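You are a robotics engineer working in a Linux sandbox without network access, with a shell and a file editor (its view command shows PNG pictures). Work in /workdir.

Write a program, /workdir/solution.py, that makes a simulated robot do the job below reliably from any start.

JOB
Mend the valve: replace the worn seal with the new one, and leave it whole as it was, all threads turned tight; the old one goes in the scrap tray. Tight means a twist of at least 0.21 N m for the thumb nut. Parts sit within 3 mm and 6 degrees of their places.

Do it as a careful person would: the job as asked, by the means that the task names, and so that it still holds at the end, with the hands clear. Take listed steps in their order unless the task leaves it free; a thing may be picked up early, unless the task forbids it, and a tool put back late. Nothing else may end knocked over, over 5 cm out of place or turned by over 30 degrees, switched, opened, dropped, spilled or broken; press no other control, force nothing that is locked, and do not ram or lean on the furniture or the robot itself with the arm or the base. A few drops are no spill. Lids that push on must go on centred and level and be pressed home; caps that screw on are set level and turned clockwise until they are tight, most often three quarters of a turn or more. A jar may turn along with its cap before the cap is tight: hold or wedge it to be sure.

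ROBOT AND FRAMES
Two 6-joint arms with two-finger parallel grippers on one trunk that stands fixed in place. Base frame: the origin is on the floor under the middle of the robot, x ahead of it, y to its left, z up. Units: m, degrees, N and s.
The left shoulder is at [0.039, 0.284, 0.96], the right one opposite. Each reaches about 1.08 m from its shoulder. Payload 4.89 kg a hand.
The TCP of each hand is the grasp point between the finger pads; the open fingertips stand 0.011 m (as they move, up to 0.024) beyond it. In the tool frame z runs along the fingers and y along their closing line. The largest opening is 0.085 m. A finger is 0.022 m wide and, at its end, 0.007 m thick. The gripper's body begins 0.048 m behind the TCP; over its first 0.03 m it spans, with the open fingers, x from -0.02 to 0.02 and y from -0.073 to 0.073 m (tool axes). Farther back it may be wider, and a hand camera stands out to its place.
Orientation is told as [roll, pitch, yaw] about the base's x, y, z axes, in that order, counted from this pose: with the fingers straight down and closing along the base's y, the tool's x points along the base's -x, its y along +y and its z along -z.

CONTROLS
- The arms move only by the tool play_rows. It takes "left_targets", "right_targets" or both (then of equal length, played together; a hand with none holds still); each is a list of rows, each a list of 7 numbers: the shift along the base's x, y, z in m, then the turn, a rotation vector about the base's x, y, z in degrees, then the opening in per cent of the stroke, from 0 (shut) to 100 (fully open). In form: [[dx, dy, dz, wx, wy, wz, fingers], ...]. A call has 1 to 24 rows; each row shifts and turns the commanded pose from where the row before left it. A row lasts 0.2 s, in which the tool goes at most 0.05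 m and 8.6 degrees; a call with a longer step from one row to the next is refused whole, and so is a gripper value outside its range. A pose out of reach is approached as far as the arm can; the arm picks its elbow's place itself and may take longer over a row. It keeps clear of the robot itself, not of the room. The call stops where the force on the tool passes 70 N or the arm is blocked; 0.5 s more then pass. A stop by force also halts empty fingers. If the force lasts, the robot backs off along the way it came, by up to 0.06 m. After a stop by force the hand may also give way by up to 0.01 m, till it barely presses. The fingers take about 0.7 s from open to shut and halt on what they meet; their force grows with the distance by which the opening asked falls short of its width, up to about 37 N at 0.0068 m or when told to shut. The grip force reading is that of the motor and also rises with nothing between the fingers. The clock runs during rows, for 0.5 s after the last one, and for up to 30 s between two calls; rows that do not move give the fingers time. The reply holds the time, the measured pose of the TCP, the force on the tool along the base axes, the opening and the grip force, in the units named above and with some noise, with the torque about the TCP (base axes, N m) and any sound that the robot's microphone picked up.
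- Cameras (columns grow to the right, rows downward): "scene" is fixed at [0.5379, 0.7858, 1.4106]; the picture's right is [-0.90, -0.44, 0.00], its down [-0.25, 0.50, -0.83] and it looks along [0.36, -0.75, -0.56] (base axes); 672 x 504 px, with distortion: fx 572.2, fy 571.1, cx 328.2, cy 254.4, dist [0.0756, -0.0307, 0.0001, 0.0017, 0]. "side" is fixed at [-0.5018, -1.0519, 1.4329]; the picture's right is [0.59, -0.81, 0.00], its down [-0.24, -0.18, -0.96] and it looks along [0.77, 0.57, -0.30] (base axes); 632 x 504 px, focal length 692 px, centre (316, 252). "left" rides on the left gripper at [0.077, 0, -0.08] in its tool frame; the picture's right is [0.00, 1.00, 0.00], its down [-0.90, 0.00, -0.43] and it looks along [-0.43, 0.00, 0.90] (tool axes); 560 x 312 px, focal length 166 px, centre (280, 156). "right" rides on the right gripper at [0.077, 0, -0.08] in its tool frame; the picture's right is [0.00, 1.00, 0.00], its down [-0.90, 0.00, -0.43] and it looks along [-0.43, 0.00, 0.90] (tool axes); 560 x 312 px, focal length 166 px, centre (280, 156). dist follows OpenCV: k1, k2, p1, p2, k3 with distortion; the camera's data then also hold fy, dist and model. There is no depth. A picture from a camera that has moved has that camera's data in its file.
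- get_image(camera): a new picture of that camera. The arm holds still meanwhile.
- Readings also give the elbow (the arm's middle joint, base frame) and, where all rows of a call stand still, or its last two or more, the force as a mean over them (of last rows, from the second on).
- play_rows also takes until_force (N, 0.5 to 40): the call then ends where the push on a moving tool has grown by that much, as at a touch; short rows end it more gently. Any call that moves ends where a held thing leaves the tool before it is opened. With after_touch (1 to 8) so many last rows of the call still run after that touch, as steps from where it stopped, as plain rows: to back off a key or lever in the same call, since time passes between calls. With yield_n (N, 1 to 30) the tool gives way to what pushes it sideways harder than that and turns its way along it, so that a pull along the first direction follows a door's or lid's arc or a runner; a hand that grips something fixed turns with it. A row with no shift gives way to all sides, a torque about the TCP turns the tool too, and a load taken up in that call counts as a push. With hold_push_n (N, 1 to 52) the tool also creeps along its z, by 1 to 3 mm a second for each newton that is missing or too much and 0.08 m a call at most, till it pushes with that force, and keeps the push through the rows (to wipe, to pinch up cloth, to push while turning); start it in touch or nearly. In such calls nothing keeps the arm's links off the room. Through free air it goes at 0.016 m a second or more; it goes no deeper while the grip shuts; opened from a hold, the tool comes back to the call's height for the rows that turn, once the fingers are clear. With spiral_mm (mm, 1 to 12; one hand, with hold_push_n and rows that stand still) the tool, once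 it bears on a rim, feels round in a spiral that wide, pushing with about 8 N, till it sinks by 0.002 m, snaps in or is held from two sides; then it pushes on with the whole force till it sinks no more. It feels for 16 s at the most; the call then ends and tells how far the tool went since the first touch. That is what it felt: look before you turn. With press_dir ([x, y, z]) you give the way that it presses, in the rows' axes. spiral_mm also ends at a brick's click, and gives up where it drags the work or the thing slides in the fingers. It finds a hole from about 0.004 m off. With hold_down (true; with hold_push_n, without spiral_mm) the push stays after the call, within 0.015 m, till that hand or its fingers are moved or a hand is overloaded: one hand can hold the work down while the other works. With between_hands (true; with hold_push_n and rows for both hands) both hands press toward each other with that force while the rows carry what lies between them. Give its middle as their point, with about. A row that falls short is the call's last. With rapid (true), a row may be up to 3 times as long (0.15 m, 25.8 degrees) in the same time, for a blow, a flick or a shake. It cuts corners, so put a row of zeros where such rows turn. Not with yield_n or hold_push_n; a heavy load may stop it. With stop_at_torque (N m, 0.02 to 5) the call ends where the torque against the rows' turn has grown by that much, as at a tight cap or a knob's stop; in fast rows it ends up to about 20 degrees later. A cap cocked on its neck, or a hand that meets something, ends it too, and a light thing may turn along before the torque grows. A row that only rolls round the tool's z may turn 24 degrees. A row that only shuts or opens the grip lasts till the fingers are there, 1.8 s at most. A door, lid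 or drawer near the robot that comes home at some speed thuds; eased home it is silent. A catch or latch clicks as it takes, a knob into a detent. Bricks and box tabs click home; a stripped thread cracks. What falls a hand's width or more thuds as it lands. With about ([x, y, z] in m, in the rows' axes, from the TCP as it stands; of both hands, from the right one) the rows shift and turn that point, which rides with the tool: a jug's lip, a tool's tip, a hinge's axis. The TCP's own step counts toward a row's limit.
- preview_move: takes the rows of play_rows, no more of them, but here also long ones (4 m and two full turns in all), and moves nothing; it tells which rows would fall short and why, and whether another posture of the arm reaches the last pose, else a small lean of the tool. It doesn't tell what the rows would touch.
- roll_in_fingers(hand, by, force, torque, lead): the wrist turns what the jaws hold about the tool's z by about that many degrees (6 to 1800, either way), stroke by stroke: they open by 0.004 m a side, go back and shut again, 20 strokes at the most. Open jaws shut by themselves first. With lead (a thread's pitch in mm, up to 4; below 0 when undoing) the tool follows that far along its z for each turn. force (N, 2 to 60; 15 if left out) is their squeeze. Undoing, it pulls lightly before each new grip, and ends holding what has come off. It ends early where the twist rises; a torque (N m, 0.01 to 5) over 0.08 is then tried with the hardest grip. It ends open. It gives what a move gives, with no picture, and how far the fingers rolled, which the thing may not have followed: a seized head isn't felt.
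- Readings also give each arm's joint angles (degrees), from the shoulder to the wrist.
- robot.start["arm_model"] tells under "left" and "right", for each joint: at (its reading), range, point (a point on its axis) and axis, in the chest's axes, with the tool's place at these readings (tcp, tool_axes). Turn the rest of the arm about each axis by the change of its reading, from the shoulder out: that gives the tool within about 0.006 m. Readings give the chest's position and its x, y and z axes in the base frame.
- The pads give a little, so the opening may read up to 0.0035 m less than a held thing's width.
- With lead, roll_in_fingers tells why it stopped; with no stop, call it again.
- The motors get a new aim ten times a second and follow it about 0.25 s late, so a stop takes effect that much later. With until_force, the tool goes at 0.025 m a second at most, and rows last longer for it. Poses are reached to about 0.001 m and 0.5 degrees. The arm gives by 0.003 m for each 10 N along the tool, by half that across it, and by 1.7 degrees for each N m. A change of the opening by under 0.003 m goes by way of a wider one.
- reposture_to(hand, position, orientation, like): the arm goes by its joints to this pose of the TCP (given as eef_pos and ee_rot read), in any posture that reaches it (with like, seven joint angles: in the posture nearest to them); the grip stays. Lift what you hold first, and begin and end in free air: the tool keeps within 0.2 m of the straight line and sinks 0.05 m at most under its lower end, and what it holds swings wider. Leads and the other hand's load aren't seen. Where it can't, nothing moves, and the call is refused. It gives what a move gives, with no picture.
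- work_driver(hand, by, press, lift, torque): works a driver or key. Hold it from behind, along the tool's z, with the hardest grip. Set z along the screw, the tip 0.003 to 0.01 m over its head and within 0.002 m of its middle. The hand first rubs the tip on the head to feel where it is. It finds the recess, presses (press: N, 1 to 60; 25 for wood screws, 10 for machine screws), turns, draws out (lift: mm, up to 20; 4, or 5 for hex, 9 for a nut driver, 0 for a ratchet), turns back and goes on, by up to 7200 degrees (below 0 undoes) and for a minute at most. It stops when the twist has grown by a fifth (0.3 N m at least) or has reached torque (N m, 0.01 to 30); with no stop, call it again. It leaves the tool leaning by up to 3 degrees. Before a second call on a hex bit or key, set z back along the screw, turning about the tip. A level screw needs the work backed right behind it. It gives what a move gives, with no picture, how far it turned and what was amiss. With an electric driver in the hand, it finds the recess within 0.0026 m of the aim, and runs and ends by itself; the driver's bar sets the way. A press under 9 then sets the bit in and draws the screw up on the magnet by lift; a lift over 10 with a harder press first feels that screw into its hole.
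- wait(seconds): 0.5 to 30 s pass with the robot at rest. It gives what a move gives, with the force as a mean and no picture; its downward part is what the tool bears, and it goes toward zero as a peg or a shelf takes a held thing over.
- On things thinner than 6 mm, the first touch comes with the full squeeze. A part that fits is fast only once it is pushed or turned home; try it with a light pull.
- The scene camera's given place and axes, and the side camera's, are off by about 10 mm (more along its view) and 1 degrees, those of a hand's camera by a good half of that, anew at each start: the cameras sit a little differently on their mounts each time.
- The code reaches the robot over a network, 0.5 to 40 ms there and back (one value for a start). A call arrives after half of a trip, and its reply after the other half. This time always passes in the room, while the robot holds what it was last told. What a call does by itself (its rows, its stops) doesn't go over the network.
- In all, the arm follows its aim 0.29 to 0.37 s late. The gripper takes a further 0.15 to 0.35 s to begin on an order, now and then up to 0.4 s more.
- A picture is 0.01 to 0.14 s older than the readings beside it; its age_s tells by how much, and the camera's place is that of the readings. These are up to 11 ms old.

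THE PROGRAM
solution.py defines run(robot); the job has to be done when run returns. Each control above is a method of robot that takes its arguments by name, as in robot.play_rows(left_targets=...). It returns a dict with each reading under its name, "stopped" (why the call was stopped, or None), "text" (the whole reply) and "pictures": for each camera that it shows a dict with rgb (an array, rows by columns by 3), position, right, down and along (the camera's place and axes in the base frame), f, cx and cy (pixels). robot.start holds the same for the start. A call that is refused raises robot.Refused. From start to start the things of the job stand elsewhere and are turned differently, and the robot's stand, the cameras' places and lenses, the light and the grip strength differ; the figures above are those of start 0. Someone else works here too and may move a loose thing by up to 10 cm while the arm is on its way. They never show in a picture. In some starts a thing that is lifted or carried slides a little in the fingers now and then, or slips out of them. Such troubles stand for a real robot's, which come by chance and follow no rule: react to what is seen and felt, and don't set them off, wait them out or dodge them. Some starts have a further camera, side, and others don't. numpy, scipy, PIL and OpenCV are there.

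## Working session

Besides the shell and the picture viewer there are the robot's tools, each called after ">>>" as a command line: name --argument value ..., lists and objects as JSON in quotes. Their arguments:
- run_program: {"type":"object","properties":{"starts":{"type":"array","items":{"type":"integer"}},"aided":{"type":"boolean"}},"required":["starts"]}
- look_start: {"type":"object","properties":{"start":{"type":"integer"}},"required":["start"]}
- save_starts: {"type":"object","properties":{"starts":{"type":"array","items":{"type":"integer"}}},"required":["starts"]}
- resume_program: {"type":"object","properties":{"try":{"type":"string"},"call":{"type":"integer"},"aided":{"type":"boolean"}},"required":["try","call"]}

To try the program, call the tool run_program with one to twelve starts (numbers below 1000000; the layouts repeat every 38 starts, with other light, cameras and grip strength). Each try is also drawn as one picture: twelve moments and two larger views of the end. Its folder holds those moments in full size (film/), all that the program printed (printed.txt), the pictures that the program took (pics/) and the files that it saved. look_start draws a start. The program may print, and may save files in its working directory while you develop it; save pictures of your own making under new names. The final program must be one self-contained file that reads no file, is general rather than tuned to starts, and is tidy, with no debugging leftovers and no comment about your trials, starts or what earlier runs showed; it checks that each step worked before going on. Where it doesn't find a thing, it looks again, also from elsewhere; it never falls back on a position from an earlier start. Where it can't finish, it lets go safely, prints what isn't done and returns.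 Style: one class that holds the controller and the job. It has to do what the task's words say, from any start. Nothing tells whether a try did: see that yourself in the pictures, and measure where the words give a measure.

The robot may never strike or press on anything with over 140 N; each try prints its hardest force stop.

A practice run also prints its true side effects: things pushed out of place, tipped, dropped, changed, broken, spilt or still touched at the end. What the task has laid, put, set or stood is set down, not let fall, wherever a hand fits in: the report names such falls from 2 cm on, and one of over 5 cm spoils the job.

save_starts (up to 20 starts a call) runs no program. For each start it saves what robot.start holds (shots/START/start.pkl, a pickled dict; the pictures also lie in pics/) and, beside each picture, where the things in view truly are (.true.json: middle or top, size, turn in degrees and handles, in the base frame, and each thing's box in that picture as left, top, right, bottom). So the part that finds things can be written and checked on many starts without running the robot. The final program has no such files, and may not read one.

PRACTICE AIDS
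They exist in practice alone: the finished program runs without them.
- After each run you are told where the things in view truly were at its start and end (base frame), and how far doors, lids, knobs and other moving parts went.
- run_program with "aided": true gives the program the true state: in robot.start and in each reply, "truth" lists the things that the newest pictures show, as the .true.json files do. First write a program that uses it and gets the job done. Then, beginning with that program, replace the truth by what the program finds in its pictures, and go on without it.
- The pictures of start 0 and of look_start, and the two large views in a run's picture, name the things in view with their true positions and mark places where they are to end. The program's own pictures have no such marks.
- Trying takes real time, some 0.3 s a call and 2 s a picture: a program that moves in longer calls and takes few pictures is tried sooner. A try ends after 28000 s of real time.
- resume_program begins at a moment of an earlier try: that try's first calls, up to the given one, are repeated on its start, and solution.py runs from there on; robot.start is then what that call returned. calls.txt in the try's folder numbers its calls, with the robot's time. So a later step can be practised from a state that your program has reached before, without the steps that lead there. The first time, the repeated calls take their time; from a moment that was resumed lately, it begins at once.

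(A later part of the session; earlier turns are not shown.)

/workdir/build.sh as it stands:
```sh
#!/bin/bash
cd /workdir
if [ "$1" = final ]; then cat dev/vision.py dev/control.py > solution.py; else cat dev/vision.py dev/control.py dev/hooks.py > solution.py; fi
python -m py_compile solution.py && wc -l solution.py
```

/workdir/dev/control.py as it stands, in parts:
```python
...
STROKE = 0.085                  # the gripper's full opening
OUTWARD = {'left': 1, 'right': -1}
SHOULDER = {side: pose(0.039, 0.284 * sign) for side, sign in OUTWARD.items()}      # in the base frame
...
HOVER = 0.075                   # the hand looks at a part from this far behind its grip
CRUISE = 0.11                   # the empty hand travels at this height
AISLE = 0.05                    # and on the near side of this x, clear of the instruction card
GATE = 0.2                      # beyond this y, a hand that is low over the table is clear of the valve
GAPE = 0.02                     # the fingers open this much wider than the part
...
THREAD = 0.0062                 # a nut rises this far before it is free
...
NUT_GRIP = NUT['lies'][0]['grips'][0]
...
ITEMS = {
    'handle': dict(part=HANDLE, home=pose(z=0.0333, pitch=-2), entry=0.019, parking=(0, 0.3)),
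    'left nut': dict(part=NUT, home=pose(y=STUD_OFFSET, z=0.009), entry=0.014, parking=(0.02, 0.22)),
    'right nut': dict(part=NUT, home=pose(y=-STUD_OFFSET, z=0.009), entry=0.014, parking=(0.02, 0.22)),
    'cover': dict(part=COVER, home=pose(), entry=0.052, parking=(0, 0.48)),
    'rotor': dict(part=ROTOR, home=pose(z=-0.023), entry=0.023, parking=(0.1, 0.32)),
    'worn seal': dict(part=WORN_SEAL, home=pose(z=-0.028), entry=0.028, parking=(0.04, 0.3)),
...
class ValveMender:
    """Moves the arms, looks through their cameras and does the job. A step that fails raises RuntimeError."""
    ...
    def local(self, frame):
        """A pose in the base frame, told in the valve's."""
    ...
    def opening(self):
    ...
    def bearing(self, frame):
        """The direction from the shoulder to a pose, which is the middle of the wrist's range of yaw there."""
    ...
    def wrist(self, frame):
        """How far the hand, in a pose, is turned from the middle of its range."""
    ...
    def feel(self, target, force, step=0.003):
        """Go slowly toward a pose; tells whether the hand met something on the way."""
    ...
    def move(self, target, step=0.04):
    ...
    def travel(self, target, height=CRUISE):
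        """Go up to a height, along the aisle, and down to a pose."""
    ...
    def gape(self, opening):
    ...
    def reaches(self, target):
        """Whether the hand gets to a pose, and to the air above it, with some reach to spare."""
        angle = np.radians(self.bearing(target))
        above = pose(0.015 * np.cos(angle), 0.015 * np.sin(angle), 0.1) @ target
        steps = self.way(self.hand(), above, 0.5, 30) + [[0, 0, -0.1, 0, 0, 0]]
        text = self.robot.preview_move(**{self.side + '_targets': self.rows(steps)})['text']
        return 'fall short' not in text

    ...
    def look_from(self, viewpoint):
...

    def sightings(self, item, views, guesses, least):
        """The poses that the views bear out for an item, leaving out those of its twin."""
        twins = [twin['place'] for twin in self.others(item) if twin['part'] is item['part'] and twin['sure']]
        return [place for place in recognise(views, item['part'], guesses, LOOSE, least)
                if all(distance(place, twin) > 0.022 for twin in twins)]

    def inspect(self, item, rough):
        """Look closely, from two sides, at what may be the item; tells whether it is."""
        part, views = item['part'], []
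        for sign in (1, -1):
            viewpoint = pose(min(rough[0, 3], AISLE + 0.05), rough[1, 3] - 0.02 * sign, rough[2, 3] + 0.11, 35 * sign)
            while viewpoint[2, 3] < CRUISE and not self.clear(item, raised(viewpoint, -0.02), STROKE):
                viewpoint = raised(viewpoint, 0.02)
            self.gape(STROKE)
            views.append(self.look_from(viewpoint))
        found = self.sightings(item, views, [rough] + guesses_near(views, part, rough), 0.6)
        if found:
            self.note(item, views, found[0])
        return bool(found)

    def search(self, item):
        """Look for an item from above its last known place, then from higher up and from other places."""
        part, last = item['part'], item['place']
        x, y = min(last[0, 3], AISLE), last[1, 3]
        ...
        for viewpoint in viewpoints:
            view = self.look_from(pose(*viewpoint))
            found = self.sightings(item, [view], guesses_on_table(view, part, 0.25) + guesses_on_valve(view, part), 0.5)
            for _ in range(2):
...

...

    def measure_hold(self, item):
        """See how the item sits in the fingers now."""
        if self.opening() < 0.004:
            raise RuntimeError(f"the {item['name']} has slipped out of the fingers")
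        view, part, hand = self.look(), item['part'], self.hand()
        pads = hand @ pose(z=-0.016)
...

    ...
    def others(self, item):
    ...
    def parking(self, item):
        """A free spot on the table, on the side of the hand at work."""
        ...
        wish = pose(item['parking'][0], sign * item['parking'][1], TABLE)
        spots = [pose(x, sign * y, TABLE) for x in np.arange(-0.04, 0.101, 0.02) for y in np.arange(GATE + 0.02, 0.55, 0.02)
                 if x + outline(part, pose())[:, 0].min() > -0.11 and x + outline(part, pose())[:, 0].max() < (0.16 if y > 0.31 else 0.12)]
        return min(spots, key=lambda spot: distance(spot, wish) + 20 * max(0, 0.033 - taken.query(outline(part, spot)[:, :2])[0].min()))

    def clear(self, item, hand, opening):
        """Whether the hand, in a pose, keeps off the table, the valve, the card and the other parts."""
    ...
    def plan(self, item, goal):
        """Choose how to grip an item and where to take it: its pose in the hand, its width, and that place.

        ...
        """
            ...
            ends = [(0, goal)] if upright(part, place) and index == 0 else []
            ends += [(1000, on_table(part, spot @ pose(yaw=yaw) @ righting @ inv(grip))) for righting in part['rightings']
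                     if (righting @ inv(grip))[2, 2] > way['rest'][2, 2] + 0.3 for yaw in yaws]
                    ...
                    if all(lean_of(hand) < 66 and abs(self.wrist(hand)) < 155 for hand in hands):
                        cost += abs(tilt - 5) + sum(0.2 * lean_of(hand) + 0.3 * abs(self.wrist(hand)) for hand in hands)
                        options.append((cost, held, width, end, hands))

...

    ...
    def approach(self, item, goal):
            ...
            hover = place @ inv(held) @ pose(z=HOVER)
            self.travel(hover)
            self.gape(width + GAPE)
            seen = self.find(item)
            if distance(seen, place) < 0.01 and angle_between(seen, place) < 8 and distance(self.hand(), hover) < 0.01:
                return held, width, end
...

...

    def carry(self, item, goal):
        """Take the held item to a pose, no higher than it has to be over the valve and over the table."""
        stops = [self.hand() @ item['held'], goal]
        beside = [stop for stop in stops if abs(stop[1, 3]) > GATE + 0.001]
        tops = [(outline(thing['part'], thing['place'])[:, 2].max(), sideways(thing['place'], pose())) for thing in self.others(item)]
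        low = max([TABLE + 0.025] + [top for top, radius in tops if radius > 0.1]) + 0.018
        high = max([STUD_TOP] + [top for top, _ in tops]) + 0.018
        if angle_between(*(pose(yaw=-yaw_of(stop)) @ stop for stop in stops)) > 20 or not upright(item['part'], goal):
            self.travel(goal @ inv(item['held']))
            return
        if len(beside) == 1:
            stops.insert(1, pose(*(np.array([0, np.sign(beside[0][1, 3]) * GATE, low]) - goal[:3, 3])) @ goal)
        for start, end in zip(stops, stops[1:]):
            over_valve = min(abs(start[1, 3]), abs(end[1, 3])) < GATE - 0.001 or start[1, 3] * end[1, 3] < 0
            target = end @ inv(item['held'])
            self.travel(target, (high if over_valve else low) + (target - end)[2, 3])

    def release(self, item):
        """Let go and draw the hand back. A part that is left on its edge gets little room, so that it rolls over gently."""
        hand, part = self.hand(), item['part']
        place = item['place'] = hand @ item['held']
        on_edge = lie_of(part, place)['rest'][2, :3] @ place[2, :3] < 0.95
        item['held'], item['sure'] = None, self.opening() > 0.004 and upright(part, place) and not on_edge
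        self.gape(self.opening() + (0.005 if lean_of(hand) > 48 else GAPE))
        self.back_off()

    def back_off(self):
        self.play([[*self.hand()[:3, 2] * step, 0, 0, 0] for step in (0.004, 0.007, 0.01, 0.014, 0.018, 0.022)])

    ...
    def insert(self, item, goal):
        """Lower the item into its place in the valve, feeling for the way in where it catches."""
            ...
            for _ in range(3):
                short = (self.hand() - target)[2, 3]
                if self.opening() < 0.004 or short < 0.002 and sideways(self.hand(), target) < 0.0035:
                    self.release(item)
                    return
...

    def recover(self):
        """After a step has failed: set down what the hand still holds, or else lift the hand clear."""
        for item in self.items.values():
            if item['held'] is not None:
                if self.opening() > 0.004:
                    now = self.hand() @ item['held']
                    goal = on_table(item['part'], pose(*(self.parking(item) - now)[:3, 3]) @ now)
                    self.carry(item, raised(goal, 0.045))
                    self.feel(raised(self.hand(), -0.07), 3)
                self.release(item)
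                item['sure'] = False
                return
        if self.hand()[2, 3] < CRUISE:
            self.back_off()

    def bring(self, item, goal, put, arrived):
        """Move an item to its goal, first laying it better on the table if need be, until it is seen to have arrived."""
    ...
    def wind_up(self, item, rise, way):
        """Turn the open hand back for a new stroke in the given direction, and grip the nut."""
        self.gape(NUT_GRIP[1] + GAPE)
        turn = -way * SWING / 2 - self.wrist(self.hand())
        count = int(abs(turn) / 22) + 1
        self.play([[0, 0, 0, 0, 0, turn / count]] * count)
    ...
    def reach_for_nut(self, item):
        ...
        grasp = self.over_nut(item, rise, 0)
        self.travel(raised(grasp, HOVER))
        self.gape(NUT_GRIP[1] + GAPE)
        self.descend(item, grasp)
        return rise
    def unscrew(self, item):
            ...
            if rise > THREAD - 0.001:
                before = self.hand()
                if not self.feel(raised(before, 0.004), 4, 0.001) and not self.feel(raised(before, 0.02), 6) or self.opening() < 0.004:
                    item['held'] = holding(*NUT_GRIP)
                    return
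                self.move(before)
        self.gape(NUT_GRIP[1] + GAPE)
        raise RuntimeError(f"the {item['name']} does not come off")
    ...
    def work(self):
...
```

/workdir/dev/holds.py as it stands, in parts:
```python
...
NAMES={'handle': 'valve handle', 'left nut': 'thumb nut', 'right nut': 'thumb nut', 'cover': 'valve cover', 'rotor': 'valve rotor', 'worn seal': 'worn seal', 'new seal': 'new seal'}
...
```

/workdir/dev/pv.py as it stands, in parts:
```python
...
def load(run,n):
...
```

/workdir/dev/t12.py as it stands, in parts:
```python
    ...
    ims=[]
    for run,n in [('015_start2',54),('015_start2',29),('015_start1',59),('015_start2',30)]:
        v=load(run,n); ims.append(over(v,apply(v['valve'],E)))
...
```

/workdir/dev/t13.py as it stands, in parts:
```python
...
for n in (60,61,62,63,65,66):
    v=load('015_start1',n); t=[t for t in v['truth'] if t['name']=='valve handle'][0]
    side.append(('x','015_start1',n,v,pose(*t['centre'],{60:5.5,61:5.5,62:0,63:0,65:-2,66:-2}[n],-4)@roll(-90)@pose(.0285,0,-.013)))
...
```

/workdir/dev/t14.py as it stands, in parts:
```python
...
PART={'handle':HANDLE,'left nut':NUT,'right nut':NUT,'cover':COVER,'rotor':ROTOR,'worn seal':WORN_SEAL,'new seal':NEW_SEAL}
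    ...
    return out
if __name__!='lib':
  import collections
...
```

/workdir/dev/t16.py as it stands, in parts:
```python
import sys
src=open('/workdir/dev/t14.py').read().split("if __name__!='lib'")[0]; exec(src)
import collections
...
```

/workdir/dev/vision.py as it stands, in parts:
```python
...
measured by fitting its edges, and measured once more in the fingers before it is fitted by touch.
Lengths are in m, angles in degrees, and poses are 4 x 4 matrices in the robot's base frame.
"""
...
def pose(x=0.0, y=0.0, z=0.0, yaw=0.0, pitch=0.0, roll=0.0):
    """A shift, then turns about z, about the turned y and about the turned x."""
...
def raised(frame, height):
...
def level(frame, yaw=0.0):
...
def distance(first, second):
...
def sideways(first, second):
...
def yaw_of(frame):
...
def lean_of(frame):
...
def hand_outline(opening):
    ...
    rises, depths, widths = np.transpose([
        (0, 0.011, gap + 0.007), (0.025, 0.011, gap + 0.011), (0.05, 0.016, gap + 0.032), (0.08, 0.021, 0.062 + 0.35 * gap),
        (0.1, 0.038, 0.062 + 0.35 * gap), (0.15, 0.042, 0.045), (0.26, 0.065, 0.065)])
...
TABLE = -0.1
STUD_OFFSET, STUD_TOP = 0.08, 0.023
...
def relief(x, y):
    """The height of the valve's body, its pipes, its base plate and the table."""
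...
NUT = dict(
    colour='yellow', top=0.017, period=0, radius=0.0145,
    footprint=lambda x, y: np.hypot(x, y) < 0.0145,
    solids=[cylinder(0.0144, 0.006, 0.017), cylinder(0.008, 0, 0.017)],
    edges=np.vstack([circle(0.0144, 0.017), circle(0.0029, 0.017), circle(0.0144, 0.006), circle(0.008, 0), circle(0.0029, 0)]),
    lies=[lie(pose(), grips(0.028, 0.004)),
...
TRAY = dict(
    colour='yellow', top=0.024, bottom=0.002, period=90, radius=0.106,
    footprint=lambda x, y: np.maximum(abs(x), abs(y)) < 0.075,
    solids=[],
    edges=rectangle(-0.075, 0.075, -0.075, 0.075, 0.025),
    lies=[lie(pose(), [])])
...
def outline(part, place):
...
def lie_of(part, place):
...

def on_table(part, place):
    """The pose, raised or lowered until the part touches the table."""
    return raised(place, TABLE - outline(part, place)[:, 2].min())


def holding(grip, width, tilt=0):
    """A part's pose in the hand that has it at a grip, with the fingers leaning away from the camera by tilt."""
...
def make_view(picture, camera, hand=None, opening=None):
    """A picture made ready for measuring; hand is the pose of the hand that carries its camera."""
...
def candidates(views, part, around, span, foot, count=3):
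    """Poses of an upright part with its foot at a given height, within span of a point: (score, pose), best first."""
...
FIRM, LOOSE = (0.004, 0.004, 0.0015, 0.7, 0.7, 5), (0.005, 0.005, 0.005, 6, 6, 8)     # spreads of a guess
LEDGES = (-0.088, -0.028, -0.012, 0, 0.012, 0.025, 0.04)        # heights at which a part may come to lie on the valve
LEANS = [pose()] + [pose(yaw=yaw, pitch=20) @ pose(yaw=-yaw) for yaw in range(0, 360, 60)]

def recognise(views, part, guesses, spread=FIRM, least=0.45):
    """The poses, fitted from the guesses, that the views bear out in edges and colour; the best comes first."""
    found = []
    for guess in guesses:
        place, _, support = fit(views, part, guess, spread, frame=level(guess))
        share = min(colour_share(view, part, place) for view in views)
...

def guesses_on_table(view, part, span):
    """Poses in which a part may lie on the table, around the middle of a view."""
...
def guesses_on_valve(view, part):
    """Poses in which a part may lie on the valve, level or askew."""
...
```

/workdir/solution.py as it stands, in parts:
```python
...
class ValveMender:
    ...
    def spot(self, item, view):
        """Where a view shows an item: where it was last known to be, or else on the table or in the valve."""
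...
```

```bash
cd /workdir; grep -h -B1 -A2 "left the tool" runs/01[45]*/log.txt | cut -c1-220; python - <<'EOF'
s=open('dev/vision.py').read()
a=s.index('def guesses_on_table(')
s=s[:a]+'''def guesses(views, part, around, span, feet, count):
    """Poses in which a part may lie near a point, with its foot at one of some heights; on the valve also askew."""
    found = [candidate for foot in feet for candidate in candidates(views, part, around, span, foot, count)]
    found.sort(key=lambda candidate: -candidate[0])
    places = [place for _, place in found if place[2, 3] > relief(*place[:2, 3]) - 0.03][:count]
    return [level(place) @ lean @ pose(yaw=yaw_of(place) + yaw) @ way['rest'] for place in places
            for lean in (LEANS if place[2, 3] > TABLE and part is not NUT else LEANS[:1])
            for way in part['lies'] for yaw in way['yaws']]


def guesses_on_table(view, part, span):
    eye, axis = view['camera'][:3, 3], view['camera'][:3, 2]
    return guesses([view], part, eye + axis * (TABLE - eye[2]) / axis[2], span, [TABLE], 6)
'''
s=s.replace('''def on_table(part, place):
    """The pose, raised or lowered until the part touches the table."""
    return raised(place, TABLE - outline(part, place)[:, 2].min())
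''','''def lowest(part, place):
    return min(place[2, 3], outline(part, place)[:, 2].min())


def stood(part, attitude, spot):
    """The pose of a part that is turned like attitude, with its lowest point at the height of a spot, over that spot."""
    return pose(*(spot - attitude)[:2, 3], spot[2, 3] - lowest(part, attitude)) @ attitude
''')
s=s.replace('''def recognise(views, part, guesses, spread''','''def recognise(views, part, starts, spread''').replace('''    for guess in guesses:
        place, _, support = fit(views, part, guess, spread, frame=level(guess))''','''    for start in starts:
        place, _, support = fit(views, part, start, spread, frame=level(start))''').replace("The poses, fitted from the guesses, that","The poses, fitted from the starts, that")
s=s.replace("Lengths are in m, angles in degrees, and poses are 4 x 4 matrices in the robot's base frame.","Lengths are in m, angles in degrees, and poses are 4 x 4 matrices, told in the valve's frame.")
open('dev/vision.py','w').write(s)

s=open('dev/control.py').read()
def rep(a,b):
    global s
    assert s.count(a)==1,(s.count(a),a)
    s=s.replace(a,b)
rep("GATE = 0.2   ","GATE = 0.21  ")
rep("parking=(0, 0.3)),\n    'left nut'","parking=(-0.02, 0.28)),\n    'left nut'")
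s=s.replace("parking=(0.02, 0.22)","parking=(0.04, 0.22)")
rep("parking=(0, 0.48)","parking=(-0.02, 0.52)")
rep("parking=(0.1, 0.32)","parking=(0.06, 0.38)")
rep('''    def sightings(self, item, views, guesses, least):''','''    def sightings(self, item, views, starts, least):''')
rep("recognise(views, item['part'], guesses, LOOSE, least)","recognise(views, item['part'], starts, LOOSE, least)")
rep('''        part, views = item['part'], []
        for sign in (1, -1):
            viewpoint = pose(min(rough[0, 3], AISLE + 0.05), rough[1, 3] - 0.02 * sign, rough[2, 3] + 0.11, 35 * sign)
            while viewpoint[2, 3] < CRUISE and not self.clear(item, raised(viewpoint, -0.02), STROKE):
                viewpoint = raised(viewpoint, 0.02)
            self.gape(STROKE)
            views.append(self.look_from(viewpoint))
        found = self.sightings(item, views, [rough] + guesses_near(views, part, rough), 0.6)
''','''        part, views, (x, y, z) = item['part'], [], rough[:3, 3]
        beyond = max(x - AISLE, 0)
        height = max(0.11, 1.4 * beyond)
        facing = pose(x - beyond, y, z + height, pitch=-np.degrees(np.arctan2(beyond, height)))
        for sign in (1, -1):
            viewpoint = facing @ pose(y=-0.02 * sign, yaw=35 * sign)
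            while viewpoint[2, 3] < CRUISE and not self.clear(item, raised(viewpoint, -0.02), STROKE):
                viewpoint = raised(viewpoint, 0.02)
            views.append(self.look_from(viewpoint))
        feet = [TABLE, *(LEDGES if sideways(rough, pose()) < 0.15 else ())]
        found = self.sightings(item, views, [rough] + guesses(views, part, (x, y), 0.05, feet, 3), 0.6)
''')
rep("guesses_on_table(view, part, 0.25) + guesses_on_valve(view, part), 0.5)","starts, 0.5)")
rep("            found = self.sightings(item, [view], starts","            starts = guesses_on_table(view, part, 0.25) + guesses([view], part, (0, 0), 0.13, LEDGES, 12 if part is NUT else 5)\n            found = self.sightings(item, [view], starts")
rep('''    def measure_hold(self, item):
        """See how the item sits in the fingers now."""
        if self.opening() < 0.004:
            raise RuntimeError(f"the {item['name']} has slipped out of the fingers")
''','''    def check_hold(self, item):
        if self.opening() < 0.004:
            raise RuntimeError(f"the {item['name']} has slipped out of the fingers")

    def measure_hold(self, item):
        """See how the item sits in the fingers now."""
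        self.check_hold(item)
''')
rep('''        spots = [pose(x, sign * y, TABLE) for x in np.arange(-0.04, 0.101, 0.02) for y in np.arange(GATE + 0.02, 0.55, 0.02)
                 if x + outline(part, pose())[:, 0].min() > -0.11 and x + outline(part, pose())[:, 0].max() < (0.16 if y > 0.31 else 0.12)]
''','''        depth = part['edges'][:, 0]
        spots = [pose(x, sign * y, TABLE) for x in np.arange(-0.06, 0.09, 0.02) for y in np.arange(0.22, 0.55, 0.02)
                 if x + depth.min() > -0.11 and x + depth.max() < 0.12]
''')
rep("on_table(part, spot @ pose(yaw=yaw) @ righting @ inv(grip))","stood(part, pose(yaw=yaw) @ righting @ inv(grip), spot)")
rep('''            self.travel(hover)
            self.gape(width + GAPE)
''','''            self.gape(width + GAPE)
            self.travel(hover)
''')
a=s.index("    def carry(self"); b=s.index("    def back_off(self")
s=s[:a]+'''    def carry(self, item, goal):
        """Take the held item to a pose, no higher than it has to be over the valve and over the table."""
        part, to_hand = item['part'], inv(item['held'])
        tops = [(outline(thing['part'], thing['place'])[:, 2].max(), sideways(thing['place'], pose())) for thing in self.others(item)]
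        low = max([TABLE + 0.025] + [top for top, radius in tops if radius > 0.1]) + 0.018
        high = max([STUD_TOP] + [top for top, _ in tops]) + 0.018
        stops = [self.hand() @ item['held'], goal]
        turning_over = stops[0][2, :3] @ goal[2, :3] < 0.9
        beside = [stop[1, 3] for stop in stops if abs(stop[1, 3]) > GATE]
        if len(beside) == 1 and not turning_over:
            stops.insert(1, stood(part, goal, pose(0, np.sign(beside[0]) * GATE, low)))
        for start, end in zip(stops, stops[1:]):
            over_valve = min(abs(start[1, 3]), abs(end[1, 3])) < GATE - 0.001 or start[1, 3] * end[1, 3] < 0
            hang = max((stop @ to_hand)[2, 3] - lowest(part, stop) for stop in (start, end))
            self.travel(end @ to_hand, (high if over_valve or turning_over else low) + hang)

    def release(self, item):
        """Let go and draw the hand back; low over the table the fingers can only open a little."""
        hand, part = self.hand(), item['part']
        place = item['place'] = hand @ item['held']
        item['held'], item['sure'] = None, self.opening() > 0.004 and lean_of(place) < 15
        self.gape(self.opening() + (0.005 if lean_of(hand) > 48 else GAPE))
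        self.back_off()

'''.replace("hand, part = self.hand(), item['part']","hand = self.hand()")+s[b:]
a=s.index("    def recover(self"); b=s.index("    def bring(self")
s=s[:a]+'''    def recover(self):
        """Set down what a failed step has left in the hand, and open the fingers."""
        for item in self.items.values():
            if item['held'] is not None:
                if self.opening() > 0.004:
                    self.carry(item, stood(item['part'], self.hand() @ item['held'], raised(self.parking(item), 0.045)))
                    self.feel(raised(self.hand(), -0.07), 3)
                self.release(item)
                item['sure'] = False
        if self.fingers[self.side] == 0:
            self.gape(self.opening() + GAPE)

'''+s[b:]
rep('''                before = self.hand()
                if not self.feel(raised(before, 0.004), 4, 0.001) and not self.feel(raised(before, 0.02), 6) or self.opening() < 0.004:
                    item['held'] = holding(*NUT_GRIP)
                    return
                self.move(before)
''','''                before, item['held'] = self.hand(), holding(*NUT_GRIP)
                if not self.feel(raised(before, 0.004), 4, 0.001) and not self.feel(raised(before, 0.02), 6):
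                    return
                self.check_hold(item)
                item['held'] = None
                self.move(before)
''')
rep('''                short = (self.hand() - target)[2, 3]
                if self.opening() < 0.004 or short < 0.002 and sideways(self.hand(), target) < 0.0035:
''','''                self.check_hold(item)
                short = (self.hand() - target)[2, 3]
                if short < 0.002 and sideways(self.hand(), target) < 0.0035:
''')
rep('''        self.travel(raised(grasp, HOVER))
        self.gape(NUT_GRIP[1] + GAPE)
''','''        self.gape(NUT_GRIP[1] + GAPE)
        self.travel(raised(grasp, HOVER))
''')
open('dev/control.py','w').write(s)
EOF
cat > dev/hooks.py <<'EOF'


# ================= development hooks =================
import pickle, time as _time, traceback
np.set_printoptions(precision=1, suppress=True, linewidth=220)
_LOG = open('log.txt', 'w')
_S = dict(n=0, truth=None, m=None, depth=0)
def _six(T): return np.r_[T[:3, 3] * 1000, Rotation.from_matrix(T[:3, :3]).as_rotvec(degrees=True)]
def _log(*a):
    m = _S['m']
    print('%7.1f' % (m.reading['time'] if m else 0), ' ' * _S['depth'], *a, file=_LOG, flush=True)
_print = print
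def print(*a, **k):
    _print(*a, **k)
    if 'file' not in k: _log('PRINT', *a)
_NAMES = {'handle': 'valve handle', 'left nut': 'thumb nut', 'right nut': 'thumb nut', 'cover': 'valve cover', 'rotor': 'valve rotor', 'worn seal': 'worn seal', 'new seal': 'new seal'}
def _truth(item, place):
    m = _S['m']
    c = [t for t in _S['truth'] or [] if t['name'] == _NAMES[item['name']]]
    if not c: return ''
    t = min(c, key=lambda t: distance(m.local(pose(*t['centre'])), place))
    P = pose(*t['centre'][:2], t['foot_top_z'][0], t['yaw'] + 90)
    if item['name'] == 'handle': P = pose(*t['centre'], t['yaw'] + 90, -t['tilt']) @ pose(.0285, 0, -.013)
    if t['tilt'] > 12: return 'truth centre %s yaw %.0f tilt %s' % (m.local(pose(*t['centre']))[:3, 3] * 1000, t['yaw'] + 90, t['tilt'])
    P = m.local(P)
    return 'truth yaw %.0f tilt %s err %s' % (yaw_of(P), t['tilt'], (place - P)[:3, 3] * 1000)
def _wrap(name, after=None):
    f = getattr(ValveMender, name); static = isinstance(ValveMender.__dict__[name], staticmethod)
    def g(self, *a, **k):
        _S['m'] = self
        tag = name + ' ' + ' '.join(x['name'] if isinstance(x, dict) and 'name' in x else x if isinstance(x, str) else '' for x in a)
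        if after is None: _log('>', tag)
        _S['depth'] += 1
        try:
            r = f(*a, **k) if static else f(self, *a, **k)
        finally:
            _S['depth'] -= 1
        if after is not None:
            out = after(self, r, *a, **k)
            if out: _log(tag, out)
        return r
    setattr(ValveMender, name, g)
def _state(m):
    r, h = m.reading, m.side
    return '%s %s F%s T%s op %.1f/%.0f' % (h[0], _six(m.hand()), r[h + '_force'], r[h + '_torque'], r[h + '_opening'] * 1000, r[h + '_grasp_force'])
def _played(m, r, steps, **k):
    extra = [x[:110] for x in m.reading['text'].split('\n') if not x.startswith(('left_', 'right_', 'chest', 'time', 'stopped')) and 'joints allow' not in x]
    return '%d %s %s %s %s' % (len(steps), k or '', _state(m), 'STOP ' + r[:150] if r else '', extra or '')
def _look(self):
    r = self.robot.get_image(camera=self.side); _S['truth'] = r.get('truth'); picture = r['pictures'][self.side]
    a = (picture, self.hand() @ self.mount[self.side], self.hand(), self.opening())
    _S['n'] += 1
    pickle.dump((dict(picture, rgb=cv2.imencode('.png', picture['rgb'])[1]), *a[1:], _S['truth'], self.valve.get(self.side)), open('v%03d.pkl' % _S['n'], 'wb'))
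    _log('LOOK', _S['n'])
    return make_view(*a)
ValveMender.look = _look
_fit, _share, _recognise = fit, colour_share, recognise
def fit(*a, **k):
    r = _fit(*a, **k); _S['fits'] = _S.get('fits', []) + [(round(float(r[2]), 2), -1, r[0])]; return r
def colour_share(*a):
    r = _share(*a); f = _S['fits'][-1]; _S['fits'][-1] = (f[0], round(float(r), 2) if f[1] < 0 else min(f[1], round(float(r), 2)), f[2]); return r
def _fits(part=None):
    f = sorted(_S.pop('fits', []), key=lambda x: -x[0] + (0 <= x[1] < .5))
    if part is not None:
        best = {}
        for x in f: best.setdefault([w is lie_of(part, x[2]) for w in part['lies']].index(True), x[:2])
        return '%s n%d' % (best, len(f))
    return str([x[:2] for x in f[:4]] + [len(f)])
def recognise(views, part, *a, **k):
    _S.pop('fits', None); t = _time.process_time(); r = _recognise(views, part, *a, **k)
    _log('recognise', part['colour'], _six(r[0]) if r else None, _fits(part), '%.1fs' % (_time.process_time() - t)); return r
for _n in ('take_off', 'scrap', 'put_in', 'fasten', 'survey', 'pick', 'set_down', 'insert', 'unscrew', 'screw_down', 'release', 'search', 'inspect'): _wrap(_n)
_wrap('play', _played)
_wrap('tighten', lambda m, r, *a: 'reached %.2f' % r)
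_wrap('reaches', lambda m, r, t: '' if r else 'NO %s' % _six(t))
_wrap('plan', lambda m, r, item, goal: '%s grasp %s end %s hand %s' % ('GOAL' if r[2] is goal else 'OTHER', _six(item['place'] @ inv(r[0])), _six(r[2]), _six(r[2] @ inv(r[0]))))
_wrap('valve_in', lambda m, r, *a: '%s %s' % (None if r is None else _six(r), _fits()))
_wrap('calibrate', lambda m, r, side: '%s mount %s %s' % (_six(m.valve[m.side]), _six(m.mount[m.side]), _fits()))
_wrap('note', lambda m, r, item, *a: '%s %s %s' % (_six(item['place']), _truth(item, item['place']), 'snap' if _S.pop('fits', None) else 'FREE'))
_wrap('measure_hold', lambda m, r, item: 'held %s %s %s' % (_six(item['held']), _fits(), _truth(item, m.hand() @ item['held'])))
def _job(m): m.work()
def run(robot):
    try:
        m = ValveMender(robot); _S['m'] = m; _job(m); print('time', m.reading['time'], 'pictures', _S['n'])
    except Exception:
        print(traceback.format_exc())
EOF
./build.sh; python -m pyflakes solution.py 2>&1 | head
```

```text
  522.1   > insert rotor 
  524.0    play  5  r [ 112.1 -346.   159.8   -0.2   -0.3    0. ] F[0.2, 0.1, -0.4] T[0.01, 0.0, 0.0] op 0.2/30 STOP stopped in row 5 (right hand): the held thing left the tool; the commanded pose is now the measured one
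  524.0  PRINT Trouble: the right hand was stopped (stopped in row 5 (right hand): the held thing left the tool; the commanded pose is now the measured one).
  524.0  > recover 
  524.0   > release rotor
--
  834.8   > insert handle 
  836.9    play  5  r [ -36.2 -291.5  100.5    0.2   -6.5   -0. ] F[-0.2, -0.7, 0.7] T[0.0, -0.04, -0.01] op 0.0/34 STOP stopped in row 5 (right hand): the held thing left the tool; the commanded pose is now the measured
  836.9  PRINT Trouble: the right hand was stopped (stopped in row 5 (right hand): the held thing left the tool; the commanded pose is now the measured one).
  836.9  > recover 
  836.9   > release handle
--
  943.9    play  4  r [ -31.9 -290.4   99.6    0.1   -5.8   -1.9] F[0.0, -0.2, 0.4] T[0.02, -0.01, 0.01] op 25.6/46  
  946.7    play  8  r [ -1.2   0.5 101.    0.1  -2.   -0.2] F[0.4, -0.2, 0.1] T[-0.01, 0.01, 0.06] op 0.0/37 STOP stopped in row 8 (right hand): the held thing left the tool; the commanded pose is now the measured one 
  946.7  PRINT Trouble: the right hand was stopped (stopped in row 8 (right hand): the held thing left the tool; the commanded pose is now the measured one).
  946.7  > recover 
  946.7   > release handle
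1269 solution.py
python3.13: No module named pyflakes
```

```bash
cd /workdir; cat > dev/t17.py <<'EOF'
import time
exec(open('/workdir/dev/vision.py').read()); exec(open('/workdir/dev/control.py').read())
np.set_printoptions(precision=0,suppress=True,linewidth=200)
def six(T):
    r,p,y=Rotation.from_matrix(T[:3,:3]).as_euler('xyz',degrees=True); return np.r_[T[:3,3]*1000,y,p,r]
import warnings; warnings.simplefilter('ignore')
def make(V=(.75,0)):
    m=object.__new__(ValveMender); m.side='right'; m.valve={s:pose(*V,.84) for s in OUTWARD}; m.tray=pose(.29,-.33,TABLE)
    m.items={n:dict(i,name=n,place=i['home'],sure=True,held=None,side='right') for n,i in ITEMS.items()}
    m.items['new seal']['place']=pose(.05,.25,TABLE); m.n=0
    def reaches(h):
        m.n+=1; w=(m.valve[m.side]@raised(h,.1)@pose(z=.242))[:3,3]-SHOULDER[m.side][:3,3]-[0,0,.96]
        return norm(w)+.015<.885
    m.reaches=reaches
    return m
def show(m,name,goal,label=''):
    it=m.items[name]; t=time.time(); m.n=0
    try: held,w,end=m.plan(it,goal)
    except RuntimeError as e: print(label,name,'FAIL',e,m.n); return None
    print(label,name,'GOAL' if end is goal else 'other','grasp',six(it['place']@inv(held)),'hand',six(end@inv(held)),'end',six(end),m.n,'%.1fs'%(time.time()-t))
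    return end
for V in ((.75,0),(.8,.1)):
    m=make(V); print(V)
    for n in ('handle','right nut','left nut','cover','rotor'):
        m.side='left' if n=='left nut' else 'right'; it=m.items[n]
        it['place']=show(m,n,m.parking(it)@it['part']['lies'][0]['rest'])
    m.items['worn seal']['place']=show(m,'worn seal',pose(.285,-.33,-.096))
    for n in ('new seal','rotor','cover','left nut','right nut','handle'):
        m.side='left' if n in('left nut','new seal') else 'right'; it=m.items[n]
        it['place']=show(m,n,raised(it['home'],THREAD) if 'nut' in n else it['home'])
print('recoveries'); m=make()
for label,n,lie_i,x,y,z,yaw in [('side','right nut',1,0,-.2,TABLE,0),('side','right nut',1,0,-.2,TABLE,100),('side','right nut',1,0,-.2,TABLE,180),('flip','right nut',2,0,-.2,TABLE,0),('plate','right nut',2,-.03,-.095,-.088,0),('plate','right nut',0,-.06,-.085,-.088,0),('plate','right nut',0,.075,0,-.088,0),('cover','right nut',0,.0,-.045,.009,0),
   ('side','handle',1,0,-.25,TABLE,0),('side','handle',2,0,-.25,TABLE,70),('side','handle',2,0,-.25,TABLE,180),('flip','handle',3,0,-.25,TABLE,0),('near','handle',0,0,-.135,TABLE,0),('near','handle',0,0,-.135,TABLE,90),('back','handle',0,0,-.3,TABLE,200),('edge','handle',1,-.12,0,TABLE,90)]:
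    it=m.items[n]; it['place']=pose(x,y,z,yaw)@it['part']['lies'][lie_i]['rest']
    if n!='handle': m.items['handle']['place']=pose(-.02,-.33,TABLE)
    show(m,n,raised(it['home'],THREAD) if 'nut' in n else it['home'],f'{label} {yaw}'); it['place']=it['home']
EOF
python dev/t17.py
```

```text
(0.75, 0)
 handle GOAL grasp [-1.  0. 59.  0. -2.  0.] hand [ -21. -280.  -73.    0.   -6.    0.] end [ -19. -280.  -99.    0.   -6.    0.] 2 0.1s
 right nut GOAL grasp [  0. -80.  36.   0.   0.   0.] hand [  40. -220.  -73.    0.    0.    0.] end [  40. -220. -100.    0.    0.    0.] 2 0.1s
 left nut GOAL grasp [ 0. 80. 36.  0.  0.  0.] hand [-60. 220. -73.   0.   0.   0.] end [ -60.  220. -100.    0.    0.    0.] 2 0.1s
 cover GOAL grasp [ 0.  0. 35.  0.  0.  0.] hand [ -20. -520.  -65.    0.    0.    0.] end [ -20. -520. -100.    0.    0.    0.] 2 0.1s
 rotor GOAL grasp [ 0.  0. 61.  0.  0.  0.] hand [  60. -380.  -16.    0.    0.    0.] end [  60. -380. -100.    0.    0.    0.] 2 0.0s
 worn seal GOAL grasp [-12.   0.   4.   0. -35.   0.] hand [ 273. -330.  -64.    0.  -35.    0.] end [ 285. -330.  -96.    0.    0.    0.] 8 0.2s
 new seal GOAL grasp [ 50. 250. -70.   0.   0.   0.] hand [0. 0. 2. 0. 0. 0.] end [  0.   0. -28.   0.   0.   0.] 2 0.1s
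 rotor GOAL grasp [  60. -380.  -16.    0.    0.    0.] hand [ 0.  0. 61.  0.  0.  0.] end [  0.   0. -23.   0.   0.   0.] 2 0.1s
 cover GOAL grasp [ -20. -520.  -65.    0.    0.    0.] hand [ 0.  0. 35.  0.  0.  0.] end [0. 0. 0. 0. 0. 0.] 2 0.1s
 left nut GOAL grasp [-60. 220. -73.   0.   0.   0.] hand [ 0. 80. 42.  0.  0.  0.] end [ 0. 80. 15.  0.  0.  0.] 2 0.1s
 right nut GOAL grasp [  40. -220.  -73.    0.    0.    0.] hand [  0. -80.  42.   0.   0.   0.] end [  0. -80.  15.   0.   0.   0.] 2 0.1s
 handle GOAL grasp [ -21. -280.  -73.    0.   -6.    0.] hand [-1.  0. 59.  0. -2.  0.] end [ 0.  0. 33.  0. -2.  0.] 2 0.1s
(0.8, 0.1)
 handle GOAL grasp [ -6.   0.  61.   0. -17.   0.] hand [ -27. -280.  -71.    0.  -21.    0.] end [ -19. -280.  -99.    0.   -6.    0.] 3 0.1s
 right nut GOAL grasp [  0. -80.  36.   0.   0.   0.] hand [  40. -220.  -73.    0.    0.    0.] end [  40. -220. -100.    0.    0.    0.] 2 0.1s
 left nut GOAL grasp [ 0. 80. 36.  0.  0.  0.] hand [-60. 220. -73.   0.   0.   0.] end [ -60.  220. -100.    0.    0.    0.] 2 0.1s
 cover GOAL grasp [ -5.   0.  37.   0. -15.   0.] hand [ -25. -520.  -63.    0.  -15.    0.] end [ -20. -520. -100.    0.    0.    0.] 3 0.1s
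 rotor GOAL grasp [ -5.   0.  63.   0. -15.   0.] hand [  55. -380.  -14.    0.  -15.    0.] end [  60. -380. -100.    0.    0.    0.] 3 0.1s
 worn seal GOAL grasp [-15.   0.   3.   0. -45.   0.] hand [ 270. -330.  -65.    0.  -45.    0.] end [ 285. -330.  -96.    0.    0.    0.] 9 0.2s
 new seal GOAL grasp [ 50. 250. -70.   0.   0.   0.] hand [0. 0. 2. 0. 0. 0.] end [  0.   0. -28.   0.   0.   0.] 2 0.1s
 rotor GOAL grasp [  55. -380.  -14.    0.  -15.    0.] hand [ -5.   0.  63.   0. -15.   0.] end [  0.   0. -23.   0.   0.   0.] 4 0.1s
 cover GOAL grasp [ -25. -520.  -63.    0.  -15.    0.] hand [ -5.   0.  37.   0. -15.   0.] end [0. 0. 0. 0. 0. 0.] 4 0.1s
 left nut GOAL grasp [-60. 220. -73.   0.   0.   0.] hand [ 0. 80. 42.  0.  0.  0.] end [ 0. 80. 15.  0.  0.  0.] 2 0.1s
 right nut GOAL grasp [  40. -220.  -73.    0.    0.    0.] hand [  0. -80.  42.   0.   0.   0.] end [  0. -80.  15.   0.   0.   0.] 2 0.1s
 handle GOAL grasp [ -27. -280.  -71.    0.  -21.    0.] hand [ -6.   0.  61.   0. -17.   0.] end [ 0.  0. 33.  0. -2.  0.] 4 0.1s
recoveries
side 0 right nut other grasp [  -9. -200.  -73.    0.  -25.    0.] hand [  33. -232.  -80. -120.   65.    0.] end [  40. -220. -100. -120.    0.    0.] 2 0.1s
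side 100 right nut other grasp [   2. -209.  -73.  100.  -25.    0.] hand [  33. -232.  -80. -120.   65.    0.] end [  40. -220. -100. -120.    0.    0.] 2 0.1s
side 180 right nut other grasp [   0. -200.  -76.   -0.    0.    0.] hand [  40. -220.  -76.  150.    0.    0.] end [  50. -226.  -87.    0.  -90.  -30.] 2 0.1s
flip 0 right nut other grasp [  -9. -200.  -73.    0.  -35.    0.] hand [  40. -230.  -77.  -90.   55.   -0.] end [  40. -220.  -86.    0.  -90.  -90.] 2 0.4s
plate 0 right nut other grasp [ -40. -101.  -62.   30.  -45.    0.] hand [  40. -229.  -74.  -90.   45.    0.] end [  40. -220.  -86.    0.  -60.  -90.] 2 0.6s
plate 0 right nut GOAL grasp [-69. -85. -59.   0. -25.   0.] hand [ -9. -80.  45.   0. -25.   0.] end [  0. -80.  15.   0.   0.   0.] 2 0.1s
plate 0 right nut FAIL the right hand does not get at the right nut 0
cover 0 right nut other grasp [  0. -45.  36.  60.   0.   0.] hand [  40. -220.  -73.   60.    0.    0.] end [  40. -220. -100.    0.    0.    0.] 2 0.2s
side 0 handle other grasp [ -37. -253.  -66.   -0.   -4.    0.] hand [ -56. -288.  -69.   30.    0.  -60.] end [ -20. -280.  -93.   30.    0.   30.] 2 0.1s
side 70 handle other grasp [ -15. -283.  -66.   70.   -4.   -0.] hand [ -55. -291.  -69.    0.    0.   60.] end [ -20. -280.  -93.    0.    0.  -30.] 2 0.1s
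side 180 handle other grasp [  31. -253.  -64.   -0.  -11.    0.] hand [  -1. -254.  -68.   43.   -7.  -61.] end [ -20. -280.  -93. -150.    0.  -30.] 2 0.1s
flip 0 handle other grasp [ -35. -250.  -69.   -0.   -1.    0.] hand [ -55. -280.  -69.   -0.   -1.    0.] end [ -20. -280.  -74.    0.   -1.  180.] 2 0.3s
near 0 handle other grasp [ -43. -135.  -64.    0.  -21.    0.] hand [ -63. -280.  -64.    0.  -21.    0.] end [ -19. -280.  -99.    0.   -6.    0.] 2 0.1s
near 90 handle GOAL grasp [  -0. -136.  -73.   90.   -6.    0.] hand [-1.  0. 59.  0. -2.  0.] end [ 0.  0. 33.  0. -2.  0.] 2 0.1s
back 200 handle other grasp [  35. -287.  -65.   20.    6.    0.] hand [ -52. -261.  -65.  150.    6.    0.] end [ -19. -281.  -99.  -30.   -6.   -0.] 2 0.1s
edge 90 handle other grasp [-117.  -51.  -67.   90.  -49.   -0.] hand [ -71. -283.  -67.   -0.  -49.    0.] end [ -20. -267.  -85.    0.   -4.   90.] 2 0.4s
```

```bash
cd /workdir; python - <<'EOF'
s=open('dev/control.py').read()
def rep(a,b):
    global s
    assert s.count(a)==1,(s.count(a),a)
    s=s.replace(a,b)
rep('''        """Whether the hand gets to a pose, and to the air above it, with some reach to spare."""
        angle = np.radians(self.bearing(target))
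        above = pose(0.015 * np.cos(angle), 0.015 * np.sin(angle), 0.1) @ target
        steps = self.way(self.hand(), above, 0.5, 30) + [[0, 0, -0.1, 0, 0, 0]]
''','''        """Whether the hand gets to a pose, coming along its fingers, with some reach to spare."""
        angle = np.radians(self.bearing(target))
        behind = pose(0.012 * np.cos(angle), 0.012 * np.sin(angle)) @ target @ pose(z=0.1)
        steps = self.way(self.hand(), behind, 0.5, 30) + [[*-0.1 * target[:3, 2], 0, 0, 0]]
''')
rep("cost += abs(tilt - 5) + sum(0.2 * lean_of(hand) + 0.3 * abs(self.wrist(hand)) for hand in hands)","cost += abs(tilt - 5) + sum(0.04 * lean_of(hand) ** 2 + 0.3 * abs(self.wrist(hand)) for hand in hands)")
open('dev/control.py','w').write(s)
s=open('dev/vision.py').read()
rep("(0.08, 0.021, 0.062 + 0.35 * gap)","(0.08, 0.021, 0.053 + 0.55 * gap)")
open('dev/vision.py','w').write(s)
EOF
python dev/t17.py | sed -n '/recov/,$p' | cut -c1-170
cat > dev/t18.py <<'EOF'
import sys,time
src=open('/workdir/dev/t14.py').read().split("if __name__!='lib'")[0]; exec(src)
np.set_printoptions(precision=0)
def best(views,part,starts,spread=LOOSE):
    B={}
    for g in starts:
        p,_,s=fit(views,part,g,spread,frame=level(g)); sh=min(colour_share(v,part,p) for v in views)
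        if sh>.5:
            k=[w is lie_of(part,p) for w in part['lies']].index(True)
            if s>B.get(k,(0,))[0]: B[k]=(round(s,2),round(sh,2),six(p))
    return B
def tr(v,name): return [((inv(v['valve'])@pose(*t['centre']))[:3,3]*1000,t['tilt']) for t in v['truth'] if t['name']==NAMES[name]]
for run,n,name in [('015_start1',k,'handle') for k in (59,60,61,65,66,67,68,69)]+[('015_start2',54,'right nut'),('015_start2',55,'right nut')]:
    v=local(load(run,n)); part=PART[name]; t=time.time()
    st=guesses_on_table(v,part,.25)+guesses([v],part,(0,0),.13,LEDGES,12 if part is NUT else 5)
    B=best([v],part,st); print(run,n,len(st),'%.0fs'%(time.time()-t),tr(v,name))
    for k,b in sorted(B.items(),key=lambda x:-x[1][0]): print('    ',k,*b)
for run in sorted(glob.glob('/workdir/runs/01[45]*')):
    run=run.split('/')[-1]; out=[]
    for n in range(12,33):
        try: v=local(load(run,n))
        except FileNotFoundError: continue
        T=[t for t in v['truth'] or [] if 'tray' in t['name']]
        if not T or v['hand'][2,3]<.14 or v['hand'][1,3]>-.2: continue
        r=recognise([v],TRAY,guesses_on_table(v,TRAY,.35),least=.55)
        out.append((n,None if not r else ((v['valve']@r[0])[:3,3]-[*T[0]['centre'][:2],.74])*1000))
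    print(run,out)
EOF
python dev/t18.py
```

```text
recoveries
side 0 right nut other grasp [ -12. -200.  -73.    0.  -35.    0.] hand [  40. -233.  -76.  -90.   55.   -0.] end [  40. -220. -100.  -90.    0.    0.] 2 0.1s
side 100 right nut other grasp [   2. -212.  -73.  100.  -35.    0.] hand [  40. -233.  -76.  -90.   55.   -0.] end [  40. -220. -100.  -90.    0.    0.] 2 0.1s
side 180 right nut other grasp [   0. -200.  -76.   -0.    0.    0.] hand [  40. -220.  -76.  150.    0.    0.] end [  50. -226.  -87.    0.  -90.  -30.] 2 0.1s
flip 0 right nut other grasp [  -9. -200.  -73.    0.  -35.    0.] hand [  40. -230.  -77.  -90.   55.   -0.] end [  40. -220.  -86.    0.  -90.  -90.] 2 0.3s
plate 0 right nut other grasp [ -40. -101.  -62.   30.  -45.    0.] hand [  40. -229.  -74.  -90.   45.    0.] end [  40. -220.  -86.    0.  -60.  -90.] 2 0.4s
plate 0 right nut GOAL grasp [-69. -85. -59.   0. -25.   0.] hand [ -9. -80.  45.   0. -25.   0.] end [  0. -80.  15.   0.   0.   0.] 2 0.1s
plate 0 right nut FAIL the right hand does not get at the right nut 0
cover 0 right nut other grasp [  0. -45.  36.  60.   0.   0.] hand [  40. -220.  -73.   60.    0.    0.] end [  40. -220. -100.    0.    0.    0.] 2 0.2s
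side 0 handle other grasp [ -37. -253.  -66.   -0.   -4.    0.] hand [ -56. -288.  -69.   30.    0.  -60.] end [ -20. -280.  -93.   30.    0.   30.] 2 0.1s
side 70 handle other grasp [ -15. -283.  -66.   70.   -4.   -0.] hand [ -55. -291.  -69.    0.    0.   60.] end [ -20. -280.  -93.    0.    0.  -30.] 2 0.1s
side 180 handle other grasp [  37. -253.  -66.   -0.    4.    0.] hand [ -12. -244.  -69.   60.    0.  -60.] end [ -20. -280.  -93. -120.    0.  -30.] 2 0.1s
flip 0 handle other grasp [ -35. -250.  -69.   -0.   -1.    0.] hand [ -55. -285.  -72.    0.    0.   60.] end [ -20. -280.  -75.    0.    0. -120.] 2 0.1s
near 0 handle other grasp [ -43. -135.  -64.    0.  -21.    0.] hand [ -63. -280.  -64.    0.  -21.    0.] end [ -19. -280.  -99.    0.   -6.    0.] 2 0.1s
near 90 handle GOAL grasp [  -0. -136.  -73.   90.   -6.    0.] hand [-1.  0. 59.  0. -2.  0.] end [ 0.  0. 33.  0. -2.  0.] 2 0.1s
back 200 handle other grasp [  35. -287.  -65.   20.    6.    0.] hand [ -52. -261.  -65.  150.    6.    0.] end [ -19. -281.  -99.  -30.   -6.   -0.] 2 0.1s
edge 90 handle other grasp [-117.  -51.  -67.   90.  -49.   -0.] hand [ -71. -283.  -67.   -0.  -49.    0.] end [ -20. -267.  -85.    0.   -4.   90.] 2 0.6s
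015_start1 59 164 5s [(array([ -60., -277.,  -87.]), 90)]
     2 0.78 0.96 [ -32. -287.  -84.  -90.   -8.    1.]
     0 0.75 0.97 [ -30. -273.  -97.   -1.   -8.    4.]
     3 0.71 0.99 [ -34. -272.  -73.  180.    8.    9.]
     1 0.67 0.8 [ -31. -259.  -84.   89.   -8.   10.]
015_start1 60 164 3s [(array([ -60., -277.,  -87.]), 90)]
     2 0.79 0.96 [ -33. -287.  -84.  -90.   -7.    2.]
     0 0.68 0.96 [ -33. -273.  -96.   -1.   -3.    4.]
     1 0.65 0.61 [ -33. -262.  -85.   88.   -3.    4.]
     3 0.62 0.95 [ -35. -273.  -70.  179.    6.    6.]
015_start1 61 16 1s [(array([ -60., -277.,  -87.]), 90)]
     2 0.78 0.98 [ -32. -286.  -84.  -90.   -8.    1.]
     0 0.57 0.88 [ -32. -272.  -97.   -4.   -6.    5.]
     3 0.54 0.9 [ -35. -272.  -71. -179.   -7.   -5.]
     1 0.42 0.71 [-137. -297.  -89.    7. -124. -125.]
015_start1 65 160 4s [(array([ -55., -291.,  -87.]), 90)]
     2 0.79 0.95 [ -29. -305.  -83.  -92.   -2.   -4.]
     0 0.67 0.95 [ -28. -291.  -97.   -2.   -3.   -3.]
     1 0.66 0.51 [-136. -302.  -83.   -4. -129. -124.]
     3 0.62 0.94 [ -29. -291.  -71. -179.    5.   -1.]
015_start1 66 16 1s [(array([ -55., -291.,  -87.]), 90)]
     2 0.8 0.98 [ -28. -304.  -85.  -90.   -2.   -5.]
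     0 0.57 0.92 [ -26. -292.  -98.   -3.   -4.   -3.]
     3 0.54 0.9 [ -28. -290.  -72.  179.   -5.    4.]
     1 0.53 0.62 [ -26. -279.  -86.   87.   -8.   -2.]
015_start1 67 164 4s [(array([-133., -104.,  -87.]), 90)]
     1 0.85 0.83 [-149.  -77.  -82.   71.   73.   77.]
     0 0.79 0.96 [-135.  -74.  -97.    7.   -3.   97.]
     3 0.74 0.89 [-134.  -76.  -70. -117. -132.   -1.]
     2 0.66 0.81 [-144.  126.   51.  -62.   86.  -52.]
015_start1 68 164 4s [(array([-133., -104.,  -87.]), 90)]
     0 0.62 0.74 [112. 109.   4.  22. -14. -81.]
     2 0.6 0.75 [117. 107. -16. -57.  55. -61.]
     1 0.58 0.91 [143. 112.  -7. 105. -78. -53.]
     3 0.52 0.79 [  99.   75.   37. -117.   99.   -7.]
015_start1 69 164 4s [(array([-133., -104.,  -87.]), 90)]
     2 0.59 0.73 [118. 106. -17. -57.  55. -59.]
     0 0.57 0.85 [174. 140. -97.   2.  -6. -83.]
     3 0.55 0.64 [ 117.  106.   21.  132. -119.   -3.]
     1 0.52 0.57 [145. 109. -16.  85. -61. -69.]
015_start2 54 238 4s [(array([  35., -185.,  -92.]), 0), (array([ -30., -107.,  -80.]), 180)]
     0 0.87 0.88 [ -30. -108.  -89.   -1.   -2.    0.]
     2 0.86 0.89 [ -31. -107.  -70.   -0.  178.   -3.]
     1 0.71 0.86 [ -28. -100.  -87.   71.  -65.   74.]
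015_start2 55 196 3s [(array([  35., -185.,  -92.]), 0), (array([ -30., -107.,  -80.]), 180)]
     2 0.88 0.96 [ -30. -108.  -70.   -0.  177.   -0.]
     0 0.75 0.98 [  33. -184.  -97.    1.   -1.   -0.]
     1 0.71 0.99 [ -37. -108.  -86. -126.   -5. -124.]Traceback (most recent call last):
  File "/workdir/dev/t18.py", line 26, in <module>
    out.append((n,None if not r else ((v['valve']@r[0])[:3,3]-[*T[0]['centre'][:2],.74])*1000))
                                                                ~~~~^^^^^^^^^^
KeyError: 'centre'
```

```bash
cd /workdir; python - <<'EOF'
s=open('dev/t18.py').read()
a=s.index("for run,n,name in [("); b=s.index("for run in sorted(glob")
s=s[:a]+s[b:]
s=s.replace("[*T[0]['centre'][:2],.74]","[*[x for x in T[0].values() if isinstance(x,list) and len(x)==3][0][:2],.74]")
exec(s)
EOF
```

```text
014_start0 [(13, array([-2.,  0., -1.]))]
015_start1 [(13, array([-1., -0., -1.])), (29, array([-1.,  3., -2.]))]
015_start11 [(13, array([-1.,  0., -0.])), (29, array([-1.,  4., -2.]))]
015_start2 [(13, array([-1.,  1., -3.])), (29, array([-1., -0., -2.])), (32, array([-0.,  0., -0.]))]
015_start3 [(13, array([-2.,  1., -1.]))]
015_start32 [(13, array([-3.,  0., -1.])), (29, array([-0.,  1., -1.]))]
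015_start4 [(13, array([-5., -1., -1.])), (29, array([-2.,  5., -1.]))]
015_start5 [(13, array([-3., -1.,  1.])), (29, array([ 2.,  4., -1.]))]
015_start6 [(13, array([-1., -0.,  1.]))]
```

```bash
cd /workdir; ./build.sh
```

```text
1269 solution.py
```

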